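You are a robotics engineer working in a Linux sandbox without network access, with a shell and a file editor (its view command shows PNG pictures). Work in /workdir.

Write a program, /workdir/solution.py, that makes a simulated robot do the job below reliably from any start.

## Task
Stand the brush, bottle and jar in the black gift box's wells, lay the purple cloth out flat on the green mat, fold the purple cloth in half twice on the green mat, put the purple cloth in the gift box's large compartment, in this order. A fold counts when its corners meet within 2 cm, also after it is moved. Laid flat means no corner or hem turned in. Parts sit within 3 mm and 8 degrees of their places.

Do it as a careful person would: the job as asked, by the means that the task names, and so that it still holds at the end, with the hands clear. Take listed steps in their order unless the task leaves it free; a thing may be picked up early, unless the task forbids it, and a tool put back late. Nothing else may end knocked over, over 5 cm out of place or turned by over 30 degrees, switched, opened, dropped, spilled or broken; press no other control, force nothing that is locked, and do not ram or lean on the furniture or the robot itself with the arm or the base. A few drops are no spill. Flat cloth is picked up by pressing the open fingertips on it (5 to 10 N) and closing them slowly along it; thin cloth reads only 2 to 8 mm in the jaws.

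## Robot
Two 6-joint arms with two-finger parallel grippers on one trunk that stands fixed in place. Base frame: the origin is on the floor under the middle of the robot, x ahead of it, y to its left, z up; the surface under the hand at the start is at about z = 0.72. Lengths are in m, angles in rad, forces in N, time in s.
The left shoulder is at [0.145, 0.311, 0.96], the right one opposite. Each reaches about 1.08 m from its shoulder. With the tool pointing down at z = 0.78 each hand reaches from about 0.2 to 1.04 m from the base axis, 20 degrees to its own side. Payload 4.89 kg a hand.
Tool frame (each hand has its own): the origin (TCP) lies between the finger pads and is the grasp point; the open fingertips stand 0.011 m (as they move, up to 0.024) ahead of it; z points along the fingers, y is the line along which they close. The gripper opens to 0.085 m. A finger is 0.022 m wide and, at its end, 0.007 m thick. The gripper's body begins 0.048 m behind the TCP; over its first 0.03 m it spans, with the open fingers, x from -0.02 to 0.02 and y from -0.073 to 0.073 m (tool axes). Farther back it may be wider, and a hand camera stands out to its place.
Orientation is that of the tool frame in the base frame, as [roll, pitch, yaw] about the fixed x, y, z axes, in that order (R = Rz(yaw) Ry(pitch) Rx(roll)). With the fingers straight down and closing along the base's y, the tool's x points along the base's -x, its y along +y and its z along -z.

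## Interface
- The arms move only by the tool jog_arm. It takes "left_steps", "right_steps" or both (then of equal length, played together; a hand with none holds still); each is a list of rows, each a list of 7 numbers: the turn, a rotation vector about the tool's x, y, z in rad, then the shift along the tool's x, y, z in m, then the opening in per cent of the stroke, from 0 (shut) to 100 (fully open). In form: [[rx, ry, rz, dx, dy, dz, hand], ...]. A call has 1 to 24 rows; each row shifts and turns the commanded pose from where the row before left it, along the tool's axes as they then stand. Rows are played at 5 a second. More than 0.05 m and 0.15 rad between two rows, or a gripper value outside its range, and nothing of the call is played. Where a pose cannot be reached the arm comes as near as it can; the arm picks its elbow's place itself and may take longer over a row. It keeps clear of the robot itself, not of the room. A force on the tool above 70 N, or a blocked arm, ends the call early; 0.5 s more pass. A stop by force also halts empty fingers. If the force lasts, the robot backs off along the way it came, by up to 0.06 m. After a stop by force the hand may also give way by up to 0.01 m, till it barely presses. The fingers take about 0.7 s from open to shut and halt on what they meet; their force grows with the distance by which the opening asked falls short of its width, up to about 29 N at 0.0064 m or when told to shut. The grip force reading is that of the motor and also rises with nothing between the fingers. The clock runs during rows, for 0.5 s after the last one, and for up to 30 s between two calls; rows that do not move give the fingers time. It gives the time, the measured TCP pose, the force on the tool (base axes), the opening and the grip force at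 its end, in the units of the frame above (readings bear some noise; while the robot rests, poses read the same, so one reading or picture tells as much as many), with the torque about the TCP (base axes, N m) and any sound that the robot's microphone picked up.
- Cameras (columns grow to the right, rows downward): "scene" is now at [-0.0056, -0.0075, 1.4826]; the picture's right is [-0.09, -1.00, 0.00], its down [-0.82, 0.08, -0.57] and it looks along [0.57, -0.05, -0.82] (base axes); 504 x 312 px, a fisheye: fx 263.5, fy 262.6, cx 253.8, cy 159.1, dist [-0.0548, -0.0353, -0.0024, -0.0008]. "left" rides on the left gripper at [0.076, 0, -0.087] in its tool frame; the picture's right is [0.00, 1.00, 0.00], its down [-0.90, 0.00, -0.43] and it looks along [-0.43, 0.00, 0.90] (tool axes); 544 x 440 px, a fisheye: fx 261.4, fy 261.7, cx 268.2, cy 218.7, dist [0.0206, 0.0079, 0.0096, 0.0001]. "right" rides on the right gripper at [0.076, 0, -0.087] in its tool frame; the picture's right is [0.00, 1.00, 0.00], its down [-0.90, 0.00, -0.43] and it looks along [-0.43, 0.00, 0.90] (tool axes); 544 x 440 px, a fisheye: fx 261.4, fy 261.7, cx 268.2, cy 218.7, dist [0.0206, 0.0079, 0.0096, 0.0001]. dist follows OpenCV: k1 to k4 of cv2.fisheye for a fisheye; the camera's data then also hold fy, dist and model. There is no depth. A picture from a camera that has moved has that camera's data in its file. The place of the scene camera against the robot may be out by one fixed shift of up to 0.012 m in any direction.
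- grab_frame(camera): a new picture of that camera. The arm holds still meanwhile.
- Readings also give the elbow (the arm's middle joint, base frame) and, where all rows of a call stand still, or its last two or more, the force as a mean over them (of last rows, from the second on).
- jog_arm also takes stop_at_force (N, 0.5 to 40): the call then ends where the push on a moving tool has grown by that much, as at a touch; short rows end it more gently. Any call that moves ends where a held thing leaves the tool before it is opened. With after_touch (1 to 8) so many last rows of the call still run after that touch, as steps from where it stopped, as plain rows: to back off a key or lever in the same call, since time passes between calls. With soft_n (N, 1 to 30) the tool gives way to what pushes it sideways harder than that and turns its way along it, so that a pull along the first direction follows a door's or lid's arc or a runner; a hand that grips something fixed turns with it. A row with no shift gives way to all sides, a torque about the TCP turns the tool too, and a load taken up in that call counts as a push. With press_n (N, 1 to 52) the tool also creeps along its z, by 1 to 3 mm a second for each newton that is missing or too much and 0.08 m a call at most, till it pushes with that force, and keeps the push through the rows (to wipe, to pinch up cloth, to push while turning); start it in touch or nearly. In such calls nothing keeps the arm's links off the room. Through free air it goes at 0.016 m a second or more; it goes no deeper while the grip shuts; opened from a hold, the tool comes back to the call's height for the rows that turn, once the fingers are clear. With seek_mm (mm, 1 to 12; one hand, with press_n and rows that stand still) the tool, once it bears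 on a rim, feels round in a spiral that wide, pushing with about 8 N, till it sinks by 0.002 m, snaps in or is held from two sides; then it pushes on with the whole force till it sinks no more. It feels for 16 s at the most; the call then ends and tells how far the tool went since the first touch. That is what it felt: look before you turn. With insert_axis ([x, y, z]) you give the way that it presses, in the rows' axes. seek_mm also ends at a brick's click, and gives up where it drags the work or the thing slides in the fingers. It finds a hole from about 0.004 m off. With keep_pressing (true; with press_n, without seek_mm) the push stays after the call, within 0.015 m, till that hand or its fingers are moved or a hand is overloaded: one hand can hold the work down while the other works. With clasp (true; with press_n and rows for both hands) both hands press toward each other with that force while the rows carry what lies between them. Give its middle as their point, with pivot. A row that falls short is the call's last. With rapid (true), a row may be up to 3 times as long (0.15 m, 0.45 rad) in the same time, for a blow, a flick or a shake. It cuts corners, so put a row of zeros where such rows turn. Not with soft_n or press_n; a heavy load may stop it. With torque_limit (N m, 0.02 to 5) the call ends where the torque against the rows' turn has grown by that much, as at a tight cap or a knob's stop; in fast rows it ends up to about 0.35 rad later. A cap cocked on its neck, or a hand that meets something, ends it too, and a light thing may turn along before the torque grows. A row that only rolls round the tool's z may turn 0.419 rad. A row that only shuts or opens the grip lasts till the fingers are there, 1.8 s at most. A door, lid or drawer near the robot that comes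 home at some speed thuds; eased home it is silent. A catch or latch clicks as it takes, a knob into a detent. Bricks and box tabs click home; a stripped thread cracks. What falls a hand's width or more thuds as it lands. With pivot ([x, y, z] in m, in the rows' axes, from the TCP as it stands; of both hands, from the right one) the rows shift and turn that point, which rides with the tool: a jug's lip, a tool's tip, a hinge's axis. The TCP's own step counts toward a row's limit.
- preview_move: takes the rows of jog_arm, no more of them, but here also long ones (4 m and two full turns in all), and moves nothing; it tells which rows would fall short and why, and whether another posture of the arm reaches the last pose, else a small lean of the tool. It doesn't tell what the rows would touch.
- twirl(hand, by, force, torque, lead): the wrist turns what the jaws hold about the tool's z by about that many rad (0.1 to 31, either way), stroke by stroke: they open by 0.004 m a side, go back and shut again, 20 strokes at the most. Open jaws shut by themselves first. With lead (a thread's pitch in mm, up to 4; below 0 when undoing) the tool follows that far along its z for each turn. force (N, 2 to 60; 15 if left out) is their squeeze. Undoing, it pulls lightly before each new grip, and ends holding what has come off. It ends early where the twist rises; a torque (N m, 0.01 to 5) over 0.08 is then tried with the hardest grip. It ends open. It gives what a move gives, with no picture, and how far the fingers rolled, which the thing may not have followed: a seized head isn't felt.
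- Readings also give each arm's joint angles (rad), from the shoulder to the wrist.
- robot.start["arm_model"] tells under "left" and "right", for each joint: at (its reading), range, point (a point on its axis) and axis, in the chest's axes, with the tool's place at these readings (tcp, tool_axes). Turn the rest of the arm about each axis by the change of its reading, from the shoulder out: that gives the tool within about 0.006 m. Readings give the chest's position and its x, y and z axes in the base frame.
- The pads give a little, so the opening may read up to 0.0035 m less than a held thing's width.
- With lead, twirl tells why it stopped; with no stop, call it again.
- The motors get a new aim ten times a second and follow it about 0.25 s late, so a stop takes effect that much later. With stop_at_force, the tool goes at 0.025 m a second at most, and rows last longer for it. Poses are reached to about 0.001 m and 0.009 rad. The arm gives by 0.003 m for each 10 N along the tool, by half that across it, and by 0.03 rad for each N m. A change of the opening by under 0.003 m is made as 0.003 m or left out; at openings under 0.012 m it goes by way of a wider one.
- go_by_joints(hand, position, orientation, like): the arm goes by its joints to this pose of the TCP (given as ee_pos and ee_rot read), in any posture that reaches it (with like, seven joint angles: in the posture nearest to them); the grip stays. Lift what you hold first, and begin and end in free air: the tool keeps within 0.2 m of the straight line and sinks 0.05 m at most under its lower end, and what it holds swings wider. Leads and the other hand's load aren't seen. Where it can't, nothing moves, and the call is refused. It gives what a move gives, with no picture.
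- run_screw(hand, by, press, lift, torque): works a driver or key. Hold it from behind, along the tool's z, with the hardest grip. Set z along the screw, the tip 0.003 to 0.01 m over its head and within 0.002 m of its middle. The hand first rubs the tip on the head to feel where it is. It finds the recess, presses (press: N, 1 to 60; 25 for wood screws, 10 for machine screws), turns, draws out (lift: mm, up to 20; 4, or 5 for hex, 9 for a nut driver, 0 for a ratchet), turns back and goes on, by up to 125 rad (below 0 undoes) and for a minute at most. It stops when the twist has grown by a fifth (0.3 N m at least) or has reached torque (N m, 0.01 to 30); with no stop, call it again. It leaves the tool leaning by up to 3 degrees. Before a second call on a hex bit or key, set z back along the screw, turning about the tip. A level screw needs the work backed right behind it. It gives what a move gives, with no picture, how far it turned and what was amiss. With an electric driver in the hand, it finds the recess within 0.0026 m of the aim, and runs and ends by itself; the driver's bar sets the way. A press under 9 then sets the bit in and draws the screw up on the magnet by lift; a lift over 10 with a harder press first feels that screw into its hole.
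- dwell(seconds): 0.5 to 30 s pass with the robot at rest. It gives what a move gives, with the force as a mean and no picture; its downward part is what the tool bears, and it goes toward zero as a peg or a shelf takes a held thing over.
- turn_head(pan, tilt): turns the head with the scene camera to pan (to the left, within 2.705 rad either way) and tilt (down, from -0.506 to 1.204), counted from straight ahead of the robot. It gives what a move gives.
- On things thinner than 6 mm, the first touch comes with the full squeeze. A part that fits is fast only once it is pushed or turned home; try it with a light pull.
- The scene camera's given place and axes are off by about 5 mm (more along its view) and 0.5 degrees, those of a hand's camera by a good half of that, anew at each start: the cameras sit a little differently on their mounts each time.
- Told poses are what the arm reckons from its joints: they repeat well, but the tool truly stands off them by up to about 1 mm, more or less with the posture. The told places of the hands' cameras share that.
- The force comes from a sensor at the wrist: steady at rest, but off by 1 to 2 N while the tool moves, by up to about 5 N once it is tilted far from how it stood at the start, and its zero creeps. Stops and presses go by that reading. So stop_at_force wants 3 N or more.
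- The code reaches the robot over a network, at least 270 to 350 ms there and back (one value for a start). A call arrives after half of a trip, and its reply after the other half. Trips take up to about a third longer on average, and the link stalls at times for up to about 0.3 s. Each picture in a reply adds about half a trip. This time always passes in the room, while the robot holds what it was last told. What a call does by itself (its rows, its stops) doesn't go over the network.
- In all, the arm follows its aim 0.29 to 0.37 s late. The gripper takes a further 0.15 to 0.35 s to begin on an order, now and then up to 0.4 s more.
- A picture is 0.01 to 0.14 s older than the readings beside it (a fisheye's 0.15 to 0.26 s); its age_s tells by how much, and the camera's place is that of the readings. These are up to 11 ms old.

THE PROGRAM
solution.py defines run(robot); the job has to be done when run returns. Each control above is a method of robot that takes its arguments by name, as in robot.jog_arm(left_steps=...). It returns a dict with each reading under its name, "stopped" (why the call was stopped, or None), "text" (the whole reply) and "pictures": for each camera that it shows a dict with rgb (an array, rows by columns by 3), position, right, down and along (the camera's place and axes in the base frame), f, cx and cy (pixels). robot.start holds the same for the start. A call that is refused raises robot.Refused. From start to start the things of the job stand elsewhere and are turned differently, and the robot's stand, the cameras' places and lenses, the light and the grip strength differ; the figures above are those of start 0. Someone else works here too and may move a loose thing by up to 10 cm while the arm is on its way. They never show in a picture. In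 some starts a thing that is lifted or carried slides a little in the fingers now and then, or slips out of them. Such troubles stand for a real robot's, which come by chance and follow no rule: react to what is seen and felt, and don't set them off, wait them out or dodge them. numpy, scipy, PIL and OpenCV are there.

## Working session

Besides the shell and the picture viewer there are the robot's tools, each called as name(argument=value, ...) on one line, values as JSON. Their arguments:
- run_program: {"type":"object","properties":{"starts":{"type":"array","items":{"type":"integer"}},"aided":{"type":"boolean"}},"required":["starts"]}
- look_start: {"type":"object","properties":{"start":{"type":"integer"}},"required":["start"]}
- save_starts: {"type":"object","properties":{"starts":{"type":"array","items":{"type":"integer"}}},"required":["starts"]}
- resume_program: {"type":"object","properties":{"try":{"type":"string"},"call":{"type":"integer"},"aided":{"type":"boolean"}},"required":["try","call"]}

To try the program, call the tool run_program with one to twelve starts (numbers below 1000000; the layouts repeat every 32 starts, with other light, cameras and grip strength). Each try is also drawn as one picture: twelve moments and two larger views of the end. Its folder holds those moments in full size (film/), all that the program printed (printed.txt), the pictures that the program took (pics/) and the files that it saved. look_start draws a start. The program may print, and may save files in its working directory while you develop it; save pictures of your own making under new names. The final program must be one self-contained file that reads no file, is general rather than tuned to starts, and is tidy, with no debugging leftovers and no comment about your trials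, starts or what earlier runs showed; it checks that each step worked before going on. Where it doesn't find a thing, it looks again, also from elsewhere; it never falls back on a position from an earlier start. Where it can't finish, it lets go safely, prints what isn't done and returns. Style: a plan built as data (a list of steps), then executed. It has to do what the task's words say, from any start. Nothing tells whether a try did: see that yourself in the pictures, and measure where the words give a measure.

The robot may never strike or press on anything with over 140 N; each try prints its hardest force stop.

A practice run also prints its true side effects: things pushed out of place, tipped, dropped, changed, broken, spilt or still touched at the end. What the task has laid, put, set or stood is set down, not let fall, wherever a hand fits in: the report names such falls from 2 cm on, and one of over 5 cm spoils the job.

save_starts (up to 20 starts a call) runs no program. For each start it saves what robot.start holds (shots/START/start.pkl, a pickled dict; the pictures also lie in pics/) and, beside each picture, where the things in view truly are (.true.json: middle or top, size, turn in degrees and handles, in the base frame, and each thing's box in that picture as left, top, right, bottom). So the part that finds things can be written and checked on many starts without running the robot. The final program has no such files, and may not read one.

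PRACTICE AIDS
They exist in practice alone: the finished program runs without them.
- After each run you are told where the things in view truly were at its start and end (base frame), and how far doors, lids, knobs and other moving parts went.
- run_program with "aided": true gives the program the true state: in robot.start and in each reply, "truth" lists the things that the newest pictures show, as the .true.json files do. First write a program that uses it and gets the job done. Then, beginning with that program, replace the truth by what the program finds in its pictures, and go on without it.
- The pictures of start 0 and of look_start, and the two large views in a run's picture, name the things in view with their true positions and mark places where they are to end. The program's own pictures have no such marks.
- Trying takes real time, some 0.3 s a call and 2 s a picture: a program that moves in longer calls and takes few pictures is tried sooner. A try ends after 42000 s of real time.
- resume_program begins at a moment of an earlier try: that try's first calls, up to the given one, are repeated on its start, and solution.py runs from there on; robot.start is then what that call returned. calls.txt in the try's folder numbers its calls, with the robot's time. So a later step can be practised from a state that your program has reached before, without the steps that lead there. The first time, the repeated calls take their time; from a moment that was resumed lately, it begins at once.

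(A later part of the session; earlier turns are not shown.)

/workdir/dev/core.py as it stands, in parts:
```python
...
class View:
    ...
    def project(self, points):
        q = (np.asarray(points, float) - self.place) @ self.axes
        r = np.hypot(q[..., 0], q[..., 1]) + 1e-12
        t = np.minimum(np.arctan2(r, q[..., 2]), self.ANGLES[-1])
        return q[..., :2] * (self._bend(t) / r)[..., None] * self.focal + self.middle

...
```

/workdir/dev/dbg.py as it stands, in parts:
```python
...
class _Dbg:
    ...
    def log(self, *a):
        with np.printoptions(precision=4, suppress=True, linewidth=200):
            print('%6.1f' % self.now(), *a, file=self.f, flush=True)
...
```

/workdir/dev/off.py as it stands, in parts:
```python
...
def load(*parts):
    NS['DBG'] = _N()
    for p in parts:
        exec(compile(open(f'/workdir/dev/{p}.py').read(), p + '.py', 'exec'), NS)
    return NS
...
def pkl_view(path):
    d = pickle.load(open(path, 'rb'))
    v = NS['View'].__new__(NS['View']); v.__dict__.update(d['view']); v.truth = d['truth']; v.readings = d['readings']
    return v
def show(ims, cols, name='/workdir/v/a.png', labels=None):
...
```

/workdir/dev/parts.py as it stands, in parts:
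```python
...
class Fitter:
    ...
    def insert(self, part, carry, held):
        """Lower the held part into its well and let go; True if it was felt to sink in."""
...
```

View /workdir/v/a.png

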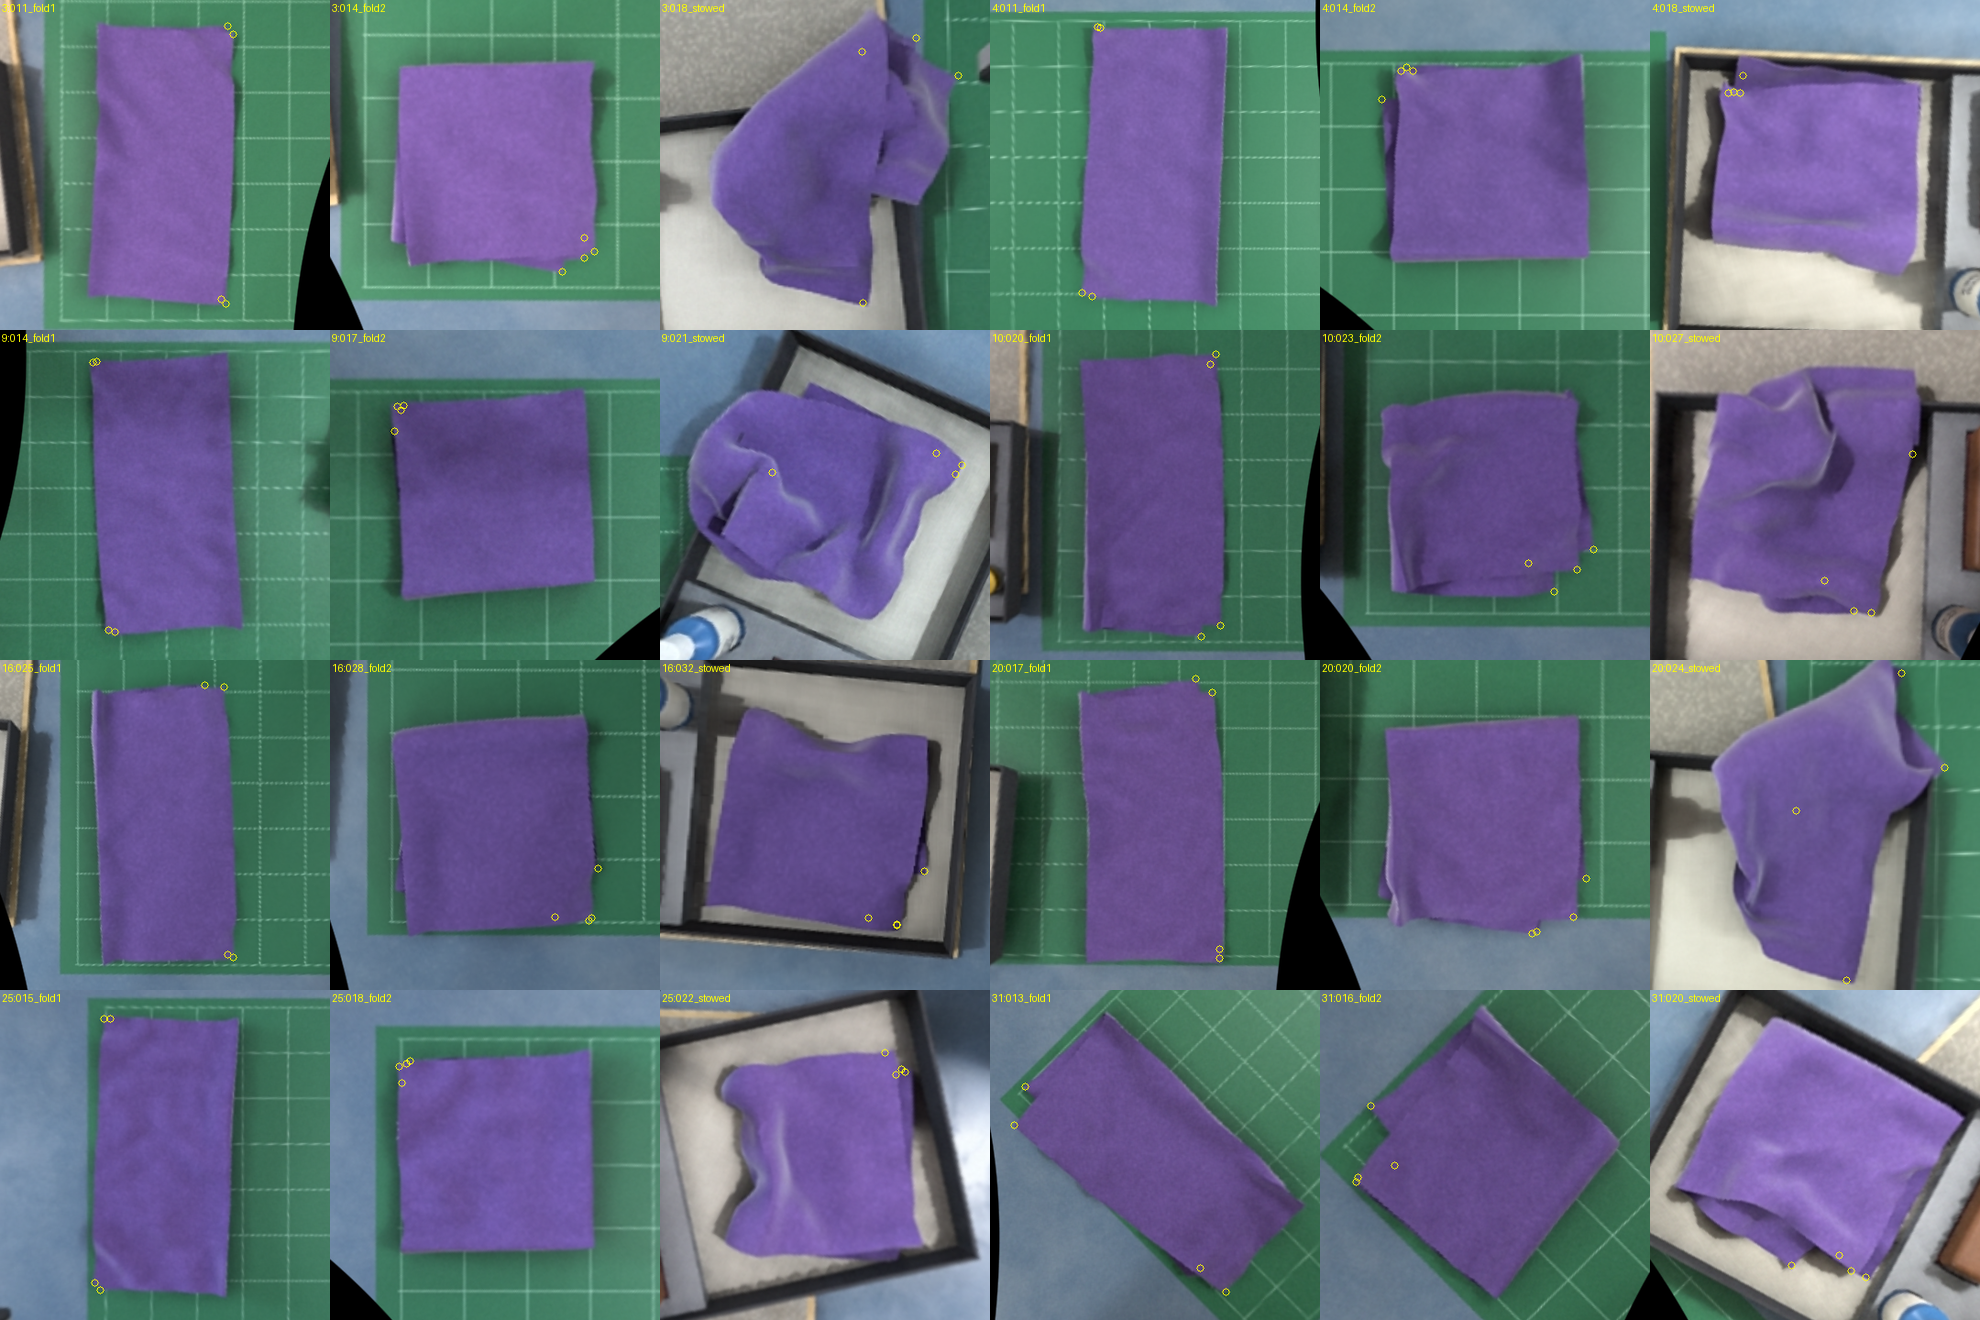

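```bash
cd /workdir && ls runs | cut -c1-3 | uniq -c | tr '\n' ' '; for r in 009 011 012 013 014 015; do grep -H -E "FOLDED|fold1|fold2" runs/${r}_start*/log.txt 2>/dev/null | cut -c6-200 | head -24; done; sed -n 1,99p dev/old13_fold.py | head -70
```

```text
      1 003       1 004       1 005       6 006       8 007       1 008      12 009      12 010       8 011      12 012      12 013       1 014       1 015      12 016       2 017      12 018 009_start8/log.txt: 296.5 fold1 TRUE open 0.48 top 0.74 sides [0.01  0.287 0.012 0.282] [[0.874, -0.302, 0.728], [0.864, -0.303, 0.726], [0.87, -0.016, 0.721], [0.876, -0.02, 0.73]] {}
009_start8/log.txt: 296.5 fold1 area 0.48 cut False tips [109, 114, 82, 91]
009_start8/log.txt: 323.3 fold2 TRUE open 0.27 top 0.756 sides [0.096 0.063 0.01  0.034] [[0.883, 0.012, 0.721], [0.828, -0.064, 0.74], [0.87, -0.021, 0.721], [0.88, -0.022, 0.721]] {}
009_start8/log.txt: 323.3 fold2 area 0.252 cut False tips [101, 99, 112, 89, 100]
009_start9/log.txt: 152.4 fold1 TRUE open 0.49 top 0.737 sides [0.007 0.283 0.014 0.279] [[0.649, 0.157, 0.727], [0.653, 0.152, 0.725], [0.654, -0.131, 0.722], [0.649, -0.122, 0.731]] {}
009_start9/log.txt: 152.4 fold1 area 0.505 cut False tips [121, 103, 94, 95]
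009_start9/log.txt: 179.0 fold2 TRUE open 0.27 top 0.738 sides [0.004 0.028 0.011 0.017] [[0.655, 0.155, 0.722], [0.654, 0.151, 0.721], [0.649, 0.177, 0.73], [0.652, 0.172, 0.721]] {}
009_start9/log.txt: 179.0 fold2 area 0.288 cut False tips [95, 128, 88, 95]
012_start10/log.txt:   0.0 {'unpinch': 1, 'iron': 0, 'cap': 400, 'fold1': (0.01, 0.015, 0.028, 0.013), 'fold2': [(0.016, 0.038, 10, 0.1), (0.022, 0.038, 7, 0.0), (0.032, 0.038, 10, 0.0)], 'stow':
012_start13/log.txt:   0.0 {'unpinch': 0, 'iron': 4, 'cap': 400, 'fold1': (0.01, 0.022, 0.028, 0.016), 'fold2': [(0.022, 0.038, 7, 0.0), (0.032, 0.038, 10, 0.0), (0.014, 0.038, 10, 0.0)], 'stow':
012_start16/log.txt:   0.0 {'unpinch': 1, 'iron': 4, 'cap': 400, 'fold1': (0.018, 0.018, 0.034, 0.028), 'fold2': [(0.032, 0.038, 10, 0.0), (0.014, 0.038, 10, 0.0), (0.016, 0.038, 10, 0.1)], 'stow
012_start19/log.txt:   0.0 {'unpinch': 0, 'iron': 0, 'cap': 400, 'fold1': (0.01, 0.015, 0.028, 0.013), 'fold2': [(0.014, 0.038, 10, 0.0), (0.016, 0.038, 10, 0.1), (0.022, 0.038, 7, 0.0)], 'stow':
012_start20/log.txt:   0.0 {'unpinch': 1, 'iron': 0, 'cap': 400, 'fold1': (0.01, 0.022, 0.028, 0.016), 'fold2': [(0.016, 0.038, 10, 0.1), (0.022, 0.038, 7, 0.0), (0.032, 0.038, 10, 0.0)], 'stow':
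012_start21/log.txt:   0.0 {'unpinch': 0, 'iron': 4, 'cap': 400, 'fold1': (0.018, 0.018, 0.034, 0.028), 'fold2': [(0.022, 0.038, 7, 0.0), (0.032, 0.038, 10, 0.0), (0.014, 0.038, 10, 0.0)], 'stow'
012_start25/log.txt:   0.0 {'unpinch': 1, 'iron': 4, 'cap': 400, 'fold1': (0.01, 0.015, 0.028, 0.013), 'fold2': [(0.032, 0.038, 10, 0.0), (0.014, 0.038, 10, 0.0), (0.016, 0.038, 10, 0.1)], 'stow'
012_start27/log.txt:   0.0 {'unpinch': 0, 'iron': 0, 'cap': 400, 'fold1': (0.01, 0.022, 0.028, 0.016), 'fold2': [(0.014, 0.038, 10, 0.0), (0.016, 0.038, 10, 0.1), (0.022, 0.038, 7, 0.0)], 'stow':
012_start31/log.txt:   0.0 {'unpinch': 1, 'iron': 0, 'cap': 400, 'fold1': (0.018, 0.018, 0.034, 0.028), 'fold2': [(0.016, 0.038, 10, 0.1), (0.022, 0.038, 7, 0.0), (0.032, 0.038, 10, 0.0)], 'stow'
012_start4/log.txt:   0.0 {'unpinch': 0, 'iron': 4, 'cap': 400, 'fold1': (0.01, 0.015, 0.028, 0.013), 'fold2': [(0.022, 0.038, 7, 0.0), (0.032, 0.038, 10, 0.0), (0.014, 0.038, 10, 0.0)], 'stow': 
012_start8/log.txt:   0.0 {'unpinch': 1, 'iron': 4, 'cap': 400, 'fold1': (0.01, 0.022, 0.028, 0.016), 'fold2': [(0.032, 0.038, 10, 0.0), (0.014, 0.038, 10, 0.0), (0.016, 0.038, 10, 0.1)], 'stow':
012_start9/log.txt:   0.0 {'unpinch': 0, 'iron': 0, 'cap': 400, 'fold1': (0.018, 0.018, 0.034, 0.028), 'fold2': [(0.014, 0.038, 10, 0.0), (0.016, 0.038, 10, 0.1), (0.022, 0.038, 7, 0.0)], 'stow':
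013_start10/log.txt:  84.4 {'pin': 1, 'unpinch': 7, 'two': 0.53, 'corner': (0.013, 0.042), 'cap': 600, 'fold1': (-0.004, 0.038, 0.018, 0.024), 'fold2': [(0.003, 0.042, 10, 0.08), (-0.005, 0.042, 
013_start10/log.txt: 285.0 {'pin': 1, 'unpinch': 4, 'two': 0.53, 'corner': (0.009, 0.046), 'cap': 600, 'fold1': (-0.004, 0.038, 0.018, 0.024), 'fold2': [(-0.005, 0.042, 7, 0.08), (0.003, 0.038, 1
013_start13/log.txt:  83.1 {'pin': 1, 'unpinch': 4, 'two': 0.53, 'corner': (0.009, 0.046), 'cap': 600, 'fold1': (0.002, 0.038, 0.018, 0.03), 'fold2': [(-0.005, 0.042, 7, 0.08), (0.003, 0.038, 10,
013_start13/log.txt: 487.3 fold1 v 51 open 0.46 top 25 sides [ 45 258  28 283] [[173, -167, 1], [139, -141, 14], [151, 117, 15], [179, 116, 10]]
013_start13/log.txt: 487.3 FOLDED1 [(45, [35, 24, -13]), (28, [28, 0, -5])]
013_start13/log.txt: 501.4 fold2 pinch -0.005 0.042 7 0.08
013_start13/log.txt: 522.5 fold2 v 56 open 0.24 top 43 sides [36 19 29 47] [[176, 94, 43], [154, 105, 17], [153, 122, 9], [181, 120, 4]]
013_start13/log.txt: 522.5 FOLDED2 50 [[-16, 11, 43], [-6, -12, 17], [11, -14, 9], [10, 15, 4]]
013_start13/log.txt: 599.3 FOLDED2 52 [[-5, 11, 20], [27, 16, 16], [-13, -17, 25], [-9, -11, 15]]
013_start16/log.txt:  83.6 {'pin': 0, 'unpinch': 4, 'two': 0.53, 'corner': (0.009, 0.046), 'cap': 600, 'fold1': (-0.004, 0.028, 0.015, 0.015), 'fold2': [(0.003, 0.038, 10, 0.0), (-0.005, 0.042, 1
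013_start19/log.txt:  83.6 {'pin': 1, 'unpinch': 0, 'two': 0.53, 'corner': (0.013, 0.042), 'cap': 600, 'fold1': (0.002, 0.038, 0.018, 0.03), 'fold2': [(-0.005, 0.042, 10, 0.0), (0.003, 0.042, 10,
013_start19/log.txt: 338.4 {'pin': 1, 'unpinch': 7, 'two': 0.53, 'corner': (0.013, 0.042), 'cap': 600, 'fold1': (0.002, 0.038, 0.018, 0.03), 'fold2': [(0.003, 0.042, 10, 0.08), (-0.005, 0.042, 7,
013_start20/log.txt:  82.8 {'pin': 1, 'unpinch': 7, 'two': 0.53, 'corner': (0.013, 0.042), 'cap': 600, 'fold1': (-0.004, 0.028, 0.015, 0.015), 'fold2': [(0.003, 0.042, 10, 0.08), (-0.005, 0.042, 
013_start21/log.txt:  82.6 {'pin': 0, 'unpinch': 4, 'two': 0.53, 'corner': (0.009, 0.046), 'cap': 600, 'fold1': (-0.004, 0.038, 0.018, 0.024), 'fold2': [(-0.005, 0.042, 7, 0.08), (0.003, 0.038, 1
013_start21/log.txt: 312.3 {'pin': 0, 'unpinch': 4, 'two': 0.53, 'corner': (0.009, 0.046), 'cap': 600, 'fold1': (0.002, 0.038, 0.018, 0.03), 'fold2': [(0.003, 0.038, 10, 0.0), (-0.005, 0.042, 10,
013_start25/log.txt:  86.0 {'pin': 1, 'unpinch': 4, 'two': 0.53, 'corner': (0.009, 0.046), 'cap': 600, 'fold1': (-0.004, 0.028, 0.015, 0.015), 'fold2': [(0.003, 0.038, 10, 0.0), (-0.005, 0.042, 1
013_start25/log.txt: 435.8 fold1 v 47 open 0.51 top 25 sides [ 49 282  12 279] [[201, 75, 1], [154, 87, 9], [160, -195, 1], [157, -200, 11]]
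013_start25/log.txt: 435.8 FOLDED1 [(49, [48, 10, -8]), (12, [-3, 5, 10])]
013_start25/log.txt: 455.3 fold2 pinch 0.003 0.038 10 0.0
013_start25/log.txt: 471.0 FOLDED1 [(50, [47, 13, -9]), (16, [4, 5, 15])]
013_start25/log.txt: 498.9 fold2 pinch -0.005 0.042 10 0.0
013_start25/log.txt: 514.8 FOLDED1 [(50, [47, 15, -9]), (9, [0, 9, 0])]
013_start25/log.txt: 533.9 fold2 pinch 0.003 0.042 10 0.08
013_start25/log.txt: 556.1 fold2 v 58 open 0.28 top 31 sides [52 42 28 33] [[201, 57, 1], [152, 73, 9], [189, 58, 23], [186, 84, 12]]

# ---------------------------------------------------------------- folding and stowing the cloth

class Folder:
    """Folds the flat cloth twice and puts it in the box."""

    def __init__(self, hands):
        self.hands, self.room, self.arms = hands, hands.room, hands.arms

    def halves(self, outline, way):
        """The outline's corners as two pairs, the second further along `way`."""
        return np.split(outline.corners[np.argsort(outline.corners @ way)], 2)

    def turn_over(self, ends, peak, last):
        """Carry the pinched hem over in an arc; `ends` gives each hand's goal."""
        arms, hands = self.arms, self.hands
        starts = {hand: (hands.fingertips(hand)[:2], arms.pose(hand)[3]) for hand in ends}
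        arc = ((0.15, 0.06, 0.0), (0.35, 0.95 * peak, 0.0), (0.55, peak, 0.0), (0.8, 0.055, 0.0), (1.0, last, 0.03))
        hands.carry([{hand: hands.reaching(hand, xy + share * (ends[hand] - xy), height, yaw, opening)
                      for hand, (xy, yaw) in starts.items()} for share, height, opening in arc], step=0.02)

    def fold_once(self, outline):
        room, hands = self.room, self.hands
        near, far = (dict(zip(("right", "left"), pair[np.argsort(pair @ room.left)])) for pair in self.halves(outline, room.out))
        way = unit(sum(far.values()) - sum(near.values()))
        inward = {"left": -leftward(way), "right": leftward(way)}
        margin, opening, side, short = V["fold1"]
        hands.pinch({hand: pinch_at(near[hand] + side * inward[hand], way, margin, opening) for hand in HANDS}, outline)
        DBG.held("pinched1", self.arms, HANDS, way)  # dbg
        self.turn_over({hand: far[hand] - short * way + side * inward[hand] for hand in HANDS}, 0.1, 0.01)
        DBG.held("carried1", self.arms, HANDS, way, True)  # dbg
        hands.let_go(HANDS, 0.038)
        outline = hands.find(sum(far.values()) / 2 - way * SIDE / 4, height=0.26, turns=(-1.2, 1.2))
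        DBG.log("far", {h: ((far[h] - room.mat) @ np.c_[room.out, room.to_box] * 1000).round() for h in HANDS}); DBG.state("fold1", room, outline, 0.18); DBG.folded(1, way)  # dbg
        return outline

    def fold_again(self, outline):
        room, arms, hands = self.room, self.arms, self.hands
        hand = OTHER[room.box_hand]
        for margin, opening, press, heel in V["fold2"]:
            source, goal = (pair.mean(0) for pair in self.halves(outline, room.to_box))
            way = unit(goal - source)
            pinch = pinch_at(source, way, margin, opening)
            hands.pinch({hand: pinch}, outline, press=press, heel=heel)
            arms.go(hand, shifted(arms.pose(hand), 0.01 * way, 0.02))
            DBG.log("fold2 pinch", margin, opening, press, heel); DBG.held("pinched2", arms, [hand], way, True)  # dbg
            if arms.opening(hand) > 0.0034:
                break
            arms.go(hand, hands.reaching(hand, pinch.place + way * opening / 2 * V["pin"], 0.018, arms.pose(hand)[3]))
            hands.unpinch(hand, way, opening)
            hands.let_go([hand], opening)
            outline = hands.find(height=0.26)
            DBG.state("again", room, outline, 0.18); DBG.folded(1, room.out)  # dbg
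        else:
            raise Trouble("the fingers do not get both layers")
        self.turn_over({hand: goal - way * (margin + opening - 0.003)}, 0.1, 0.014)
        DBG.held("carried2", arms, [hand], way, True)  # dbg
        hands.let_go([hand], 0.038)
        outline = hands.find(goal - way * SIDE / 4, height=0.22, turns=(-1.2, 1.2), z=TABLE + 0.005)
        DBG.log("goal", ((goal - room.mat) @ np.c_[room.out, room.to_box] * 1000).round()); DBG.state("fold2", room, outline, 0.12); DBG.folded(2, way)  # dbg
        return outline

    def stow(self, outline):
        room, arms, hands = self.room, self.arms, self.hands
        home, centre = room.box(COMPARTMENT), outline.corners.mean(0)
        hand = min(HANDS, key=lambda hand: max(arms.stretch(hand, pose(xy, TABLE + 0.05)) for xy in (home, centre)))
        room.find_box(hand)
        home = room.box(COMPARTMENT)
        where, margin, opening, press, heel = V["stow"]
        edge = {"open": self.halves(outline, room.to_box)[1].mean(0), "spine": self.halves(outline, room.to_box)[0].mean(0),
```

```bash
cd /workdir && cat dev/off.py; grep -h "closeup fold2" runs/018_start*/log.txt; cat dev/sheet.py
```

```text
"""offline helpers"""
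import sys, json, pickle, glob, os
sys.path.insert(0, '/workdir/dev')
import numpy as np, cv2
from PIL import Image
NS = {}
class _N:
    def __getattr__(s, k): return lambda *a, **k: None
def load(*parts):
    NS['DBG'] = _N()
    for p in parts:
        exec(compile(open(f'/workdir/dev/{p}.py').read(), p + '.py', 'exec'), NS)
    return NS
def file_view(path):
    j = json.load(open(path + '.json'))
    j = j.get('camera', j)
    j['rgb'] = np.array(Image.open(path + '.png').convert('RGB'))
    v = NS['View'](j); v.opening = None if 'scene' in path else 100
    return v
def pkl_view(path):
    d = pickle.load(open(path, 'rb'))
    v = NS['View'].__new__(NS['View']); v.__dict__.update(d['view']); v.truth = d['truth']; v.readings = d['readings']
    return v
def show(ims, cols, name='/workdir/v/a.png', labels=None):
    h = max(i.shape[0] for i in ims); w = max(i.shape[1] for i in ims)
    rows = (len(ims) + cols - 1) // cols
    W = np.zeros((rows * h, cols * w, 3), np.uint8)
    for k, i in enumerate(ims):
        if i.ndim == 2: i = np.dstack([i] * 3)
        i = np.ascontiguousarray(i.astype(np.uint8))
        if labels: cv2.putText(i, str(labels[k]), (2, 11), cv2.FONT_HERSHEY_PLAIN, 0.9, (255, 255, 0), 1)
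        W[(k // cols) * h:(k // cols) * h + i.shape[0], (k % cols) * w:(k % cols) * w + i.shape[1]] = i
    cv2.imwrite(name, W[..., ::-1]); print(W.shape)
1019.4      closeup fold2 v 98
1275.8      closeup fold2 v 104
1088.0      closeup fold2 v 127
1018.7      closeup fold2 v 110
 857.3      closeup fold2 v 97
 807.1      closeup fold2 v 87
 634.2      closeup fold2 v 80
 912.0      closeup fold2 v 101

# ---------------------------------------------------------------- seeing the cloth

SIDE = 0.287                 # the cloth's edge

Tip = namedtuple("Tip", "place angle inward")


def purpleness(view):
    red, blue, _ = view.tints()
    return np.minimum(red + blue - 0.36, 2 * np.minimum(red + 0.03, blue - 0.15))


class Outline:
    """The cloth's outline from above, anticlockwise in even steps."""

    STEP = 0.002

    def __init__(self, points, cut_off):
        closed = np.vstack([points, points[:1]])
        run = np.append(0, np.cumsum(np.linalg.norm(np.diff(closed, axis=0), axis=1)))
        self.points = np.stack([np.interp(np.arange(0, run[-1], self.STEP), run, column) for column in closed.T], 1)
        shape = (self.points * 1000).astype(np.float32)
        if cv2.contourArea(shape, oriented=True) < 0:
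            self.points = self.points[::-1]
        moments = cv2.moments(shape)
        self.share = moments["m00"] * 1e-6 / SIDE ** 2
        self.centre = np.array([moments["m10"], moments["m01"]]) / moments["m00"] / 1000
        self.cut_off = cut_off
        self.corners = self._fitted_corners()
        self.sides = np.linalg.norm(np.roll(self.corners, -1, 0) - self.corners, axis=1)
        self.middle = self.corners.mean(0)
        self.reaches = np.array([((self.points - self.middle) @ unit(corner - self.middle)).max() for corner in self.corners])

    def _fitted_corners(self):
        """Where straight lines through the middle parts of the four sides meet."""
        rough, lines = rectangle_round(self.points), []
        for start, end in zip(rough, np.roll(rough, -1, 0)):
            way, span = unit(end - start), length(end - start)
            along, inward = (self.points - start) @ way, (self.points - start) @ leftward(way)
            on_side = (np.abs(along / span - 0.5) < 0.36) & (inward < 0.03)
            if on_side.sum() < 12:
                return rough
            slope, offset = np.polyfit(along[on_side], inward[on_side], 1)
            normal = leftward(way) - np.clip(slope, -0.3, 0.3) * way
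            lines.append((normal, normal @ start + offset))
        return np.array([np.linalg.solve([a[0], b[0]], [a[1], b[1]]) for a, b in zip(lines[-1:] + lines, lines)])

    def halving(self, way):
        """The ends of the line that halves the outline and runs about along `way`, the second further that way."""
        ends, across = ([pair.mean(0) for pair in np.split(self.corners[np.argsort(self.corners @ each)], 2)]
                        for each in (way, -leftward(way)))
        line = unit(sum(length(each) * each for each in (ends[1] - ends[0], leftward(across[1] - across[0]))))
        return [self.middle + line * ((end - self.middle) @ line) for end in ends]

    def beside(self, tip, toward, distance):
        """The edge so far from a tip toward another place, and the way along it."""
        index = np.linalg.norm(self.points - tip, axis=1).argmin()
        steps = np.array([distance - 0.02, distance, distance + 0.02]) / self.STEP
        before, edge, after = min((self.points[(index + (side * steps).astype(int)) % len(self.points)] for side in (1, -1)),
                                  key=lambda points: length(points[2] - toward))
        return edge, unit(after - before)

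    def depth(self, points):
        """How far inside the outline each point lies."""
        shape = (self.points * 1000).astype(np.float32)
        return np.array([cv2.pointPolygonTest(shape, tuple(point * 1000), True) for point in points]) / 1000

    def tips(self, bluntest=2.4, span=0.024):
        """The places where the outline comes to a point."""
        steps = int(span / self.STEP)
        ahead, behind = (np.arctan2(*(np.roll(self.points, shift, 0) - self.points).T[::-1]) for shift in (-steps, steps))
        angles = (behind - ahead) % (2 * np.pi)
        sharpest = ndimage.minimum_filter1d(angles, 3 * steps // 2, mode="wrap")
        return [Tip(self.points[i], angles[i], heading(ahead[i] + angles[i] / 2))
                for i in np.flatnonzero((angles == sharpest) & (angles < max(bluntest, angles.min() + 0.01)))]

    def hems(self):
        """Pairs of tips that may be the two ends of one hem, each with how much speaks against that."""
        found = []
        for first, second in itertools.permutations(self.tips(2.5), 2):
            way, span = unit(second.place - first.place), length(second.place - first.place)
            if not 0.72 * SIDE < span < 1.08 * SIDE or leftward(way) @ (self.centre - first.place) < 0:
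                continue
            bulge = np.abs(self.depth(np.linspace(first.place, second.place, 12))).max()
            inward = [unit(leftward(way) + way), unit(leftward(way) - way)]
            skew = sum(abs(wrap(bearing(tip.inward) - bearing(ideal))) + 0.5 * abs(tip.angle - 1.65)
                       for tip, ideal in zip((first, second), inward))
            ends = [Tip(tip.place, tip.angle, unit(tip.inward + ideal)) for tip, ideal in zip((first, second), inward)]
            found.append((skew + 25 * bulge + 30 * max(0.0, 0.96 * SIDE - span), ends))
        return found


def cloth_outline(views, near, half=0.4, cell=0.0015, z=TABLE + 0.002):
    """The outline that all the views agree on, or None where they show no cloth."""
    chart = Chart(near, half, cell, z)
    score = np.min([np.where(view.shows(chart.points), view.sample(purpleness(view), chart.points), np.inf) for view in views], 0)
    unseen = np.isinf(score)
    mask = ndimage.binary_opening(ndimage.binary_closing((score > 0) & ~unseen, iterations=2))
    for points, area in chart.patches(mask)[:1]:
        if area > 0.003:
            columns, rows = chart.cells(points).round().astype(int).T
            cut_off = ndimage.binary_dilation(unseen, iterations=3, border_value=1)[rows, columns].any()
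            return Outline(ndimage.gaussian_filter1d(points, 1.0, axis=0, mode="wrap"), bool(cut_off))
    return None
```

```bash
cd /workdir && cat > t/cu.py <<'EOF'
import sys; sys.path.insert(0,'/workdir/dev')
from off import *
N=load('core','things','sheet')
ims=[];labs=[]
for s,vid in [(4,80),(9,101),(25,110),(3,97),(16,104),(10,98)]:
    for k in (vid-1,vid):
        v=pkl_view(f'/workdir/runs/018_start{s}/d/v{k:03d}.pkl')
        im=v.rgb.copy()
        c=np.array(v.truth['purple cloth']['own_corners'])
        px=v.pixels(c) if hasattr(v,'pixels') else v.project(c)
        m=np.mean(px,0).astype(int)
        x0=int(np.clip(m[0]-80,0,544-160)); y0=int(np.clip(m[1]-80,0,440-160))
        cr=cv2.resize(im[y0:y0+160,x0:x0+160],None,fx=3,fy=3,interpolation=cv2.INTER_CUBIC)
        for p in px: cv2.circle(cr,(int((p[0]-x0+.5)*3),int((p[1]-y0+.5)*3)),3,(255,255,0),1)
        ims.append(cr); labs.append(f'{s} v{k}')
show(ims,4,labels=labs)
EOF
grep -n "def " dev/core.py | head -50; python t/cu.py
```

```text
23:def unit(v):
28:def length(v):
32:def wrap(angle, period=2 * np.pi):
36:def heading(angle):
40:def bearing(v):
44:def leftward(v):
48:def turned(vector):
52:def at_height(xy, z):
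60:    def __init__(self, place, axes):
63:    def __call__(self, points):
66:    def __mul__(self, other):
69:    def inverse(self):
72:    def nudged(self, change):
76:    def tilt(self):
80:def pose(xy, z, yaw=0.0, lean=(0.0, 0.0)):
85:def shifted(q, xy=(0.0, 0.0), z=0.0, yaw=0.0):
89:def frame_of(q):
93:def pose_of(frame):
100:def refine(misfit, start, steps, rounds, scale=np.inf):
121:    def __init__(self, picture, opening=None):
130:    def remounted(self, error):
136:    def _bend(self, t):
140:    def project(self, points):
146:    def cast(self, points, z):
151:    def sample(self, image, points):
155:    def tints(self):
160:    def shows(self, points):
176:    def __init__(self, centre, half, cell, z=TABLE):
182:    def place(self, cells):
185:    def cells(self, xy):
188:    def patches(self, mask):
195:def rectangle_round(points):
(1440, 1920, 3)
```

View /workdir/v/a.png

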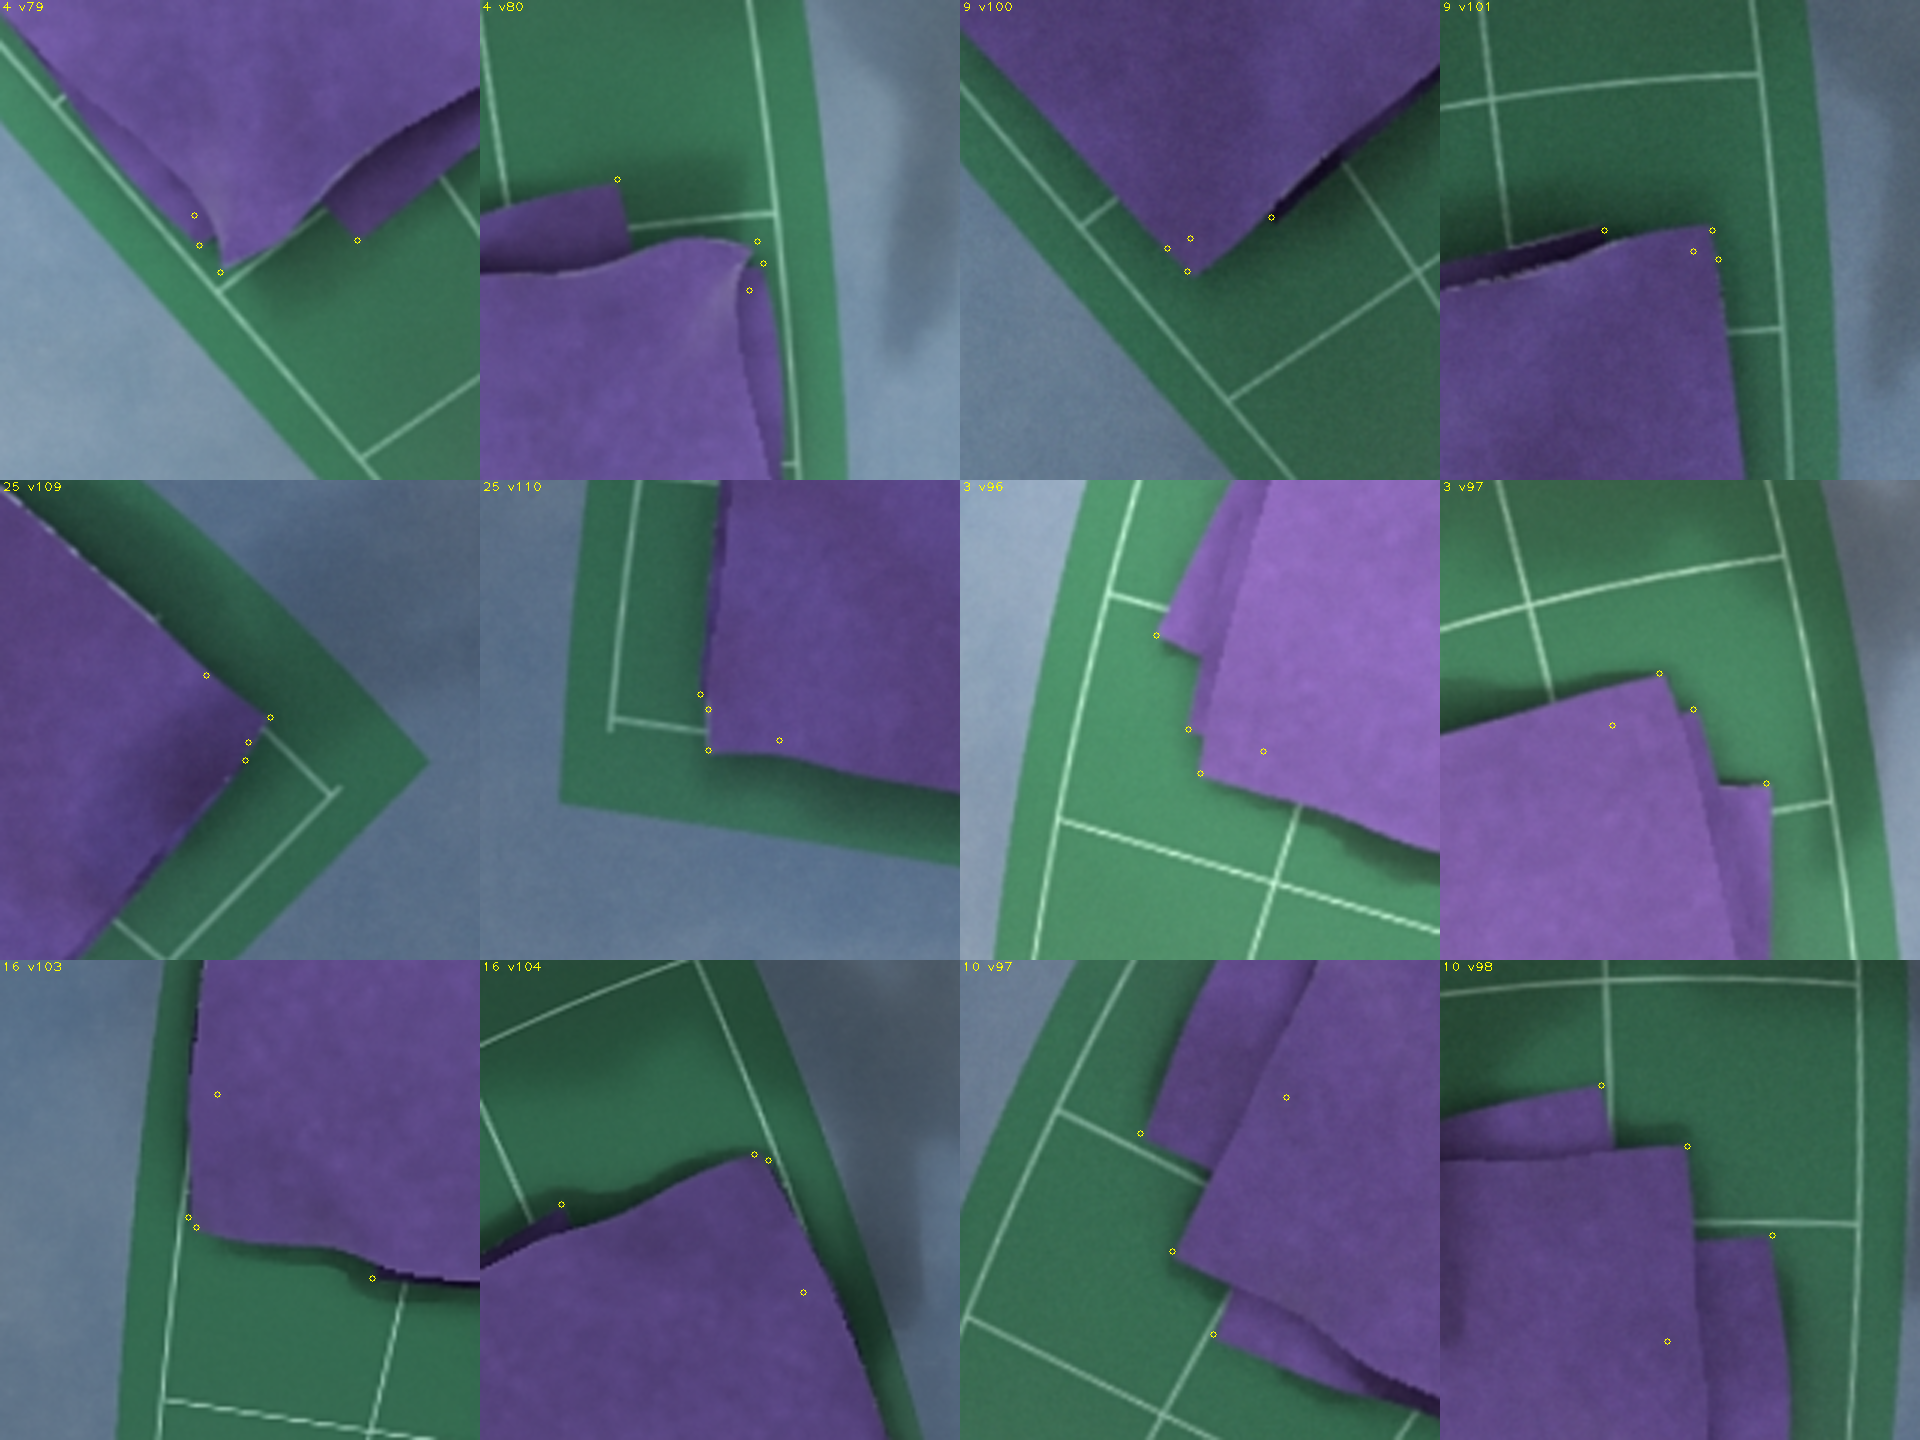

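```bash
cd /workdir && for s in 13 25; do grep -E "pinched1|carried1|far |fold1 v|FOLDED|pinched2|carried2|fold2 pinch|goal" runs/013_start$s/log.txt | grep -v "'pin'" | cut -c1-150; done; for r in 014 015; do ls -d runs/$r*; grep -E "pinched|carried|FOLDED" runs/${r}_*/log.txt | cut -c1-150 | head -20; done; FLOW=1 python dev/grid.py 013 330 "carried|fold1|fold2|pinched2" 13,25
```

```text
 468.0      pinched1 left opening 0.0023 [[-1, -8, 5], [245, 17, -14]]
 468.0      pinched1 right opening 0.0029 [[-1, -8, -1], [8, 241, 6]]
 472.8      carried1 left opening 0.0023 [[-1, -8, 6], [30, 14, -8]]
 472.8      carried1 right opening 0.0029 [[0, -7, -1], [19, -11, 0]]
 487.3 far {'left': array([ 174., -172.]), 'right': array([187., 122.])}
 487.3 fold1 v 51 open 0.46 top 25 sides [ 45 258  28 283] [[173, -167, 1], [139, -141, 14], [151, 117, 15], [179, 116, 10]]
 487.3 FOLDED1 [(45, [35, 24, -13]), (28, [28, 0, -5])]
 501.4 fold2 pinch -0.005 0.042 7 0.08
 501.4      pinched2 left opening 0.0043 [[2, 43, 19], [-26, 58, 4], [240, 34, -20], [240, 61, -25]]
 506.0      carried2 left opening 0.0043 [[2, 34, 16], [37, 37, 0], [-32, 53, 10], [37, 63, -6]]
 522.5 goal [118. 120.]
 522.5 FOLDED2 50 [[-16, 11, 43], [-6, -12, 17], [11, -14, 9], [10, 15, 4]]
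 599.3 FOLDED2 52 [[-5, 11, 20], [27, 16, 16], [-13, -17, 25], [-9, -11, 15]]
 413.5      pinched1 left opening 0.0016 [[0, 8, 7], [267, 9, -12]]
 413.5      pinched1 right opening 0.0027 [[-10, -9, -9], [236, -10, -5]]
 418.7      carried1 left opening 0.0016 [[0, 8, 7], [14, 9, -8]]
 418.7      carried1 right opening 0.0027 [[-5, -13, -1], [-13, -9, -7]]
 435.8 far {'left': array([ 162., -200.]), 'right': array([171.,  88.])}
 435.8 fold1 v 47 open 0.51 top 25 sides [ 49 282  12 279] [[201, 75, 1], [154, 87, 9], [160, -195, 1], [157, -200, 11]]
 435.8 FOLDED1 [(49, [48, 10, -8]), (12, [-3, 5, 10])]
 455.3 fold2 pinch 0.003 0.038 10 0.0
 455.3      pinched2 left opening 0.0024 [[-23, 43, -25], [-29, 50, 2], [241, 29, -24], [234, 77, -33]]
 471.0 FOLDED1 [(50, [47, 13, -9]), (16, [4, 5, 15])]
 498.9 fold2 pinch -0.005 0.042 10 0.0
 498.9      pinched2 left opening 0.0032 [[-36, 41, 4], [-35, 50, 7], [226, 32, -22], [218, 80, -31]]
 514.8 FOLDED1 [(50, [47, 15, -9]), (9, [0, 9, 0])]
 533.9 fold2 pinch 0.003 0.042 10 0.08
 533.9      pinched2 left opening 0.0035 [[-32, 44, -2], [-35, 51, -3], [229, 34, -22], [220, 83, -31]]
 538.4      carried2 left opening 0.0035 [[40, 33, -3], [-30, 47, 1], [-33, 48, -3], [31, 82, -12]]
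 556.1 goal [119.  78.]
 556.1 FOLDED2 52 [[-9, 20, 1], [1, -30, 9], [-9, 8, 23], [16, 2, 12]]
 618.0 FOLDED2 57 [[-4, 11, 13], [4, -34, 24], [-16, 19, 35], [16, 4, 17]]
runs/014_start8
runs/015_start25
(1980, 660)grep: runs/014_*/log.txt: No such file or directory
grep: runs/015_*/log.txt: No such file or directory
```

View /workdir/v/a.png

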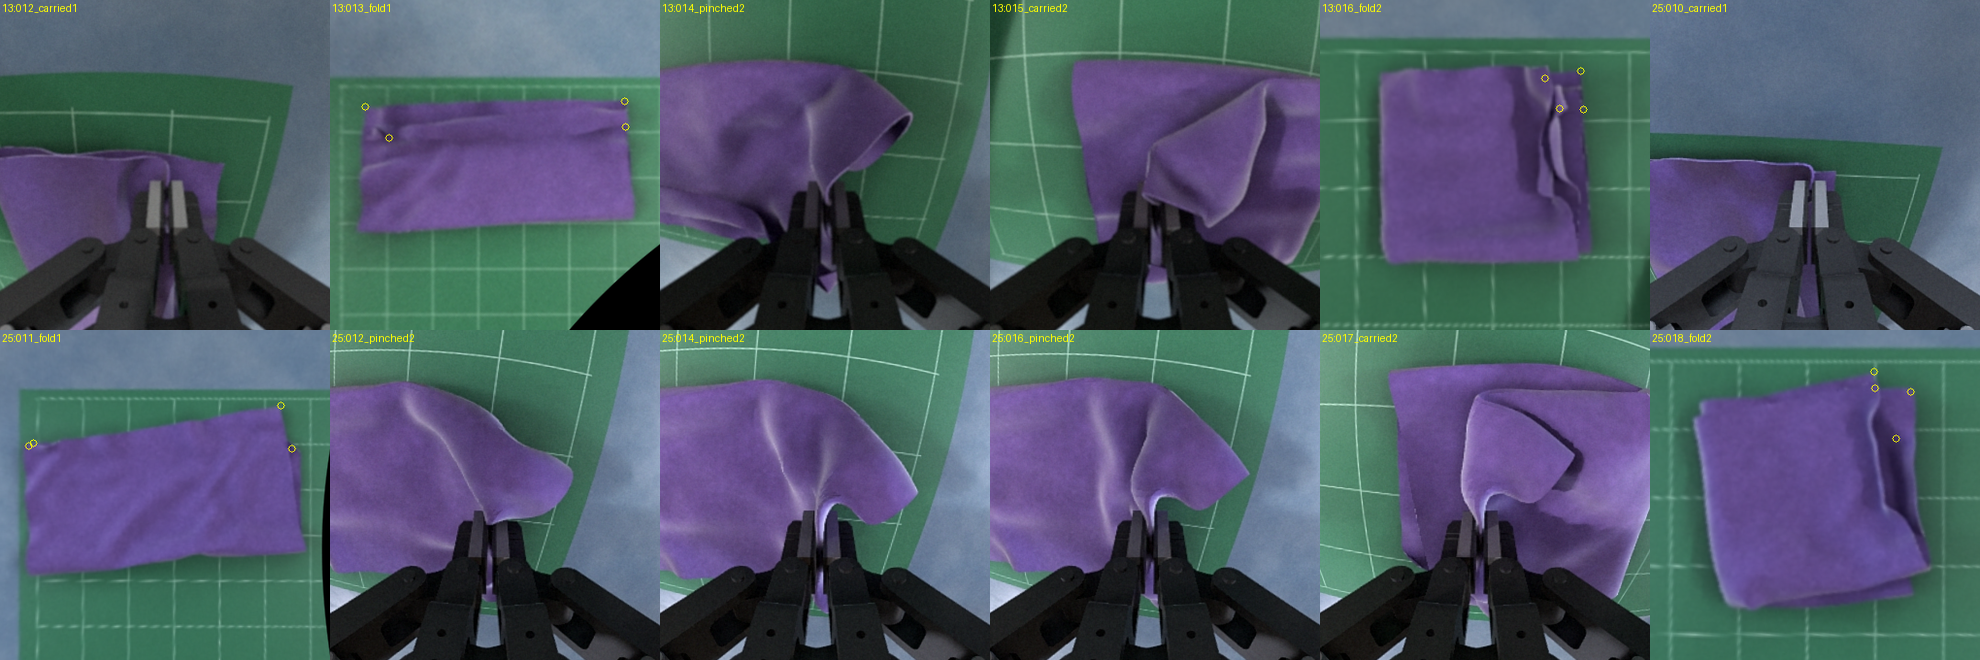

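```bash
cd /workdir && cat > t/flat.py <<'EOF'
import sys,re,glob
run=sys.argv[1]
for d in sorted(glob.glob(f'/workdir/runs/{run}_start*'),key=lambda r:int(r.split('start')[1])):
    L=open(d+'/log.txt').read().splitlines(); out=[]; t0=None
    for i,l in enumerate(L):
        m=re.match(r'\s*([\d.]+) (.*)',l)
        if not m: continue
        t=float(m[1]); r=m[2]
        if 'PARTS DONE' in r: t0=t
        if t0 is None: continue
        k=re.match(r'(heap|kite|hem|rough) v (\d+) open ([\d.]+)',r)
        if k:
            s=f"{k[1][0].upper() if k[1]!='heap' else 'P'}{int(float(k[3])*100)}"
            if k[1]=='rough': s+='('+str(min(map(int,re.findall(r'\d+',L[i+1].split('reach')[1]))))+')'
            out.append(s)
        elif 'span' in r: out.append('s'+str(int(float(r.split()[2])*1000)))
        elif 'TROUBLE' in r: out.append('!'+r.split()[2 if 'the' in r.split()[1] else 2][:4]+r.split()[-1][:4])
        elif 'FLAT' in r: out.append(f'FLAT@{t-t0:.0f}'); break
    print(d.split('start')[1],' '.join(out))
EOF
python t/flat.py 018; FLOW=1 python dev/grid.py 018 166 "heap|kite|hem|rough" 0,6,16,9,10
```

```text
0 P18 K39 s255 H62 s230 !purpfing H92 s215 R96(192) R93(186) R94(191) R95(194) R93(191) H93 s228 !purpfing K39 s265 H65 s231 H96 s226 R93(185) R95(192) R93(190) R96(195) R95(193) H95 s217 R95(192)
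3 P20 K38 s308 H62 s222 H100 s222 R98(182) R96(192) R93(189) R97(199) FLAT@262
4 P21 K30 s226 H50 s209 R94(174) R97(189) R98(198) FLAT@189
6 P20 K46 s331 H45 s198 H47 s212 P48 K34 s316 H49 s219 H55 s192 H76 s223 R96(188) H93 s231 R93(165) H93 s217 H96 s209 H92 s208 H94 s207 !slipfing H91 s200 H90 s192 H92 s200 R92(160) H92 s207 R93(162) H93 s219
9 P18 K27 s219 H31 s197 H65 s172 H79 s219 R96(195) R94(191) !slipfing R94(193) H69 s219 R93(181) !slipfing R99(201) FLAT@391
10 P19 K31 s211 P36 K32 s258 H50 s216 H92 s205 R95(179) R97(192) R96(195) R92(189) R93(192) H93 s220 R95(189) R99(201) FLAT@430
16 P30 K35 s340 H44 s218 P51 K44 s264 H41 s207 H64 s210 R98(192) H98 !fingclot R93(179) H95 s232 H98 s209 R97(196) R94(191) H94 s216 R99(197) R94(194) R94(193) H97 s215 R98(197) R98(198) FLAT@794
19 P28 K30 s294 H42 s195 H82 s196 H86 s209 H93 s224 R93(160) H93 s207 H96 s219 R96(189) !armway !armway R99(196) !armway H96 !fingclot H93 s213 H99 s223 R98(193) R98(196) R100(200) FLAT@707
20 P19 K41 s360 P34 K32 s213 P35 K28 s210 H75 s207 R95(190) R96(193) R98(197) FLAT@377
23 P18 K37 s239 H49 s223 H94 s230 R94(184) R99(196) R100(202) FLAT@246
25 P21 K32 s241 H56 s208 R95(193) !armway R96(195) R92(188) !slipfing R96(194) H92 !fingclot H91 s223 H98 s211 R97(193) R99(200) FLAT@430
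31 P19 K33 s203 P26 K37 s287 H49 !purpfing K35 s290 H60 s225 R93(185) R95(190) R98(197) FLAT@358
(1992, 1328)
```

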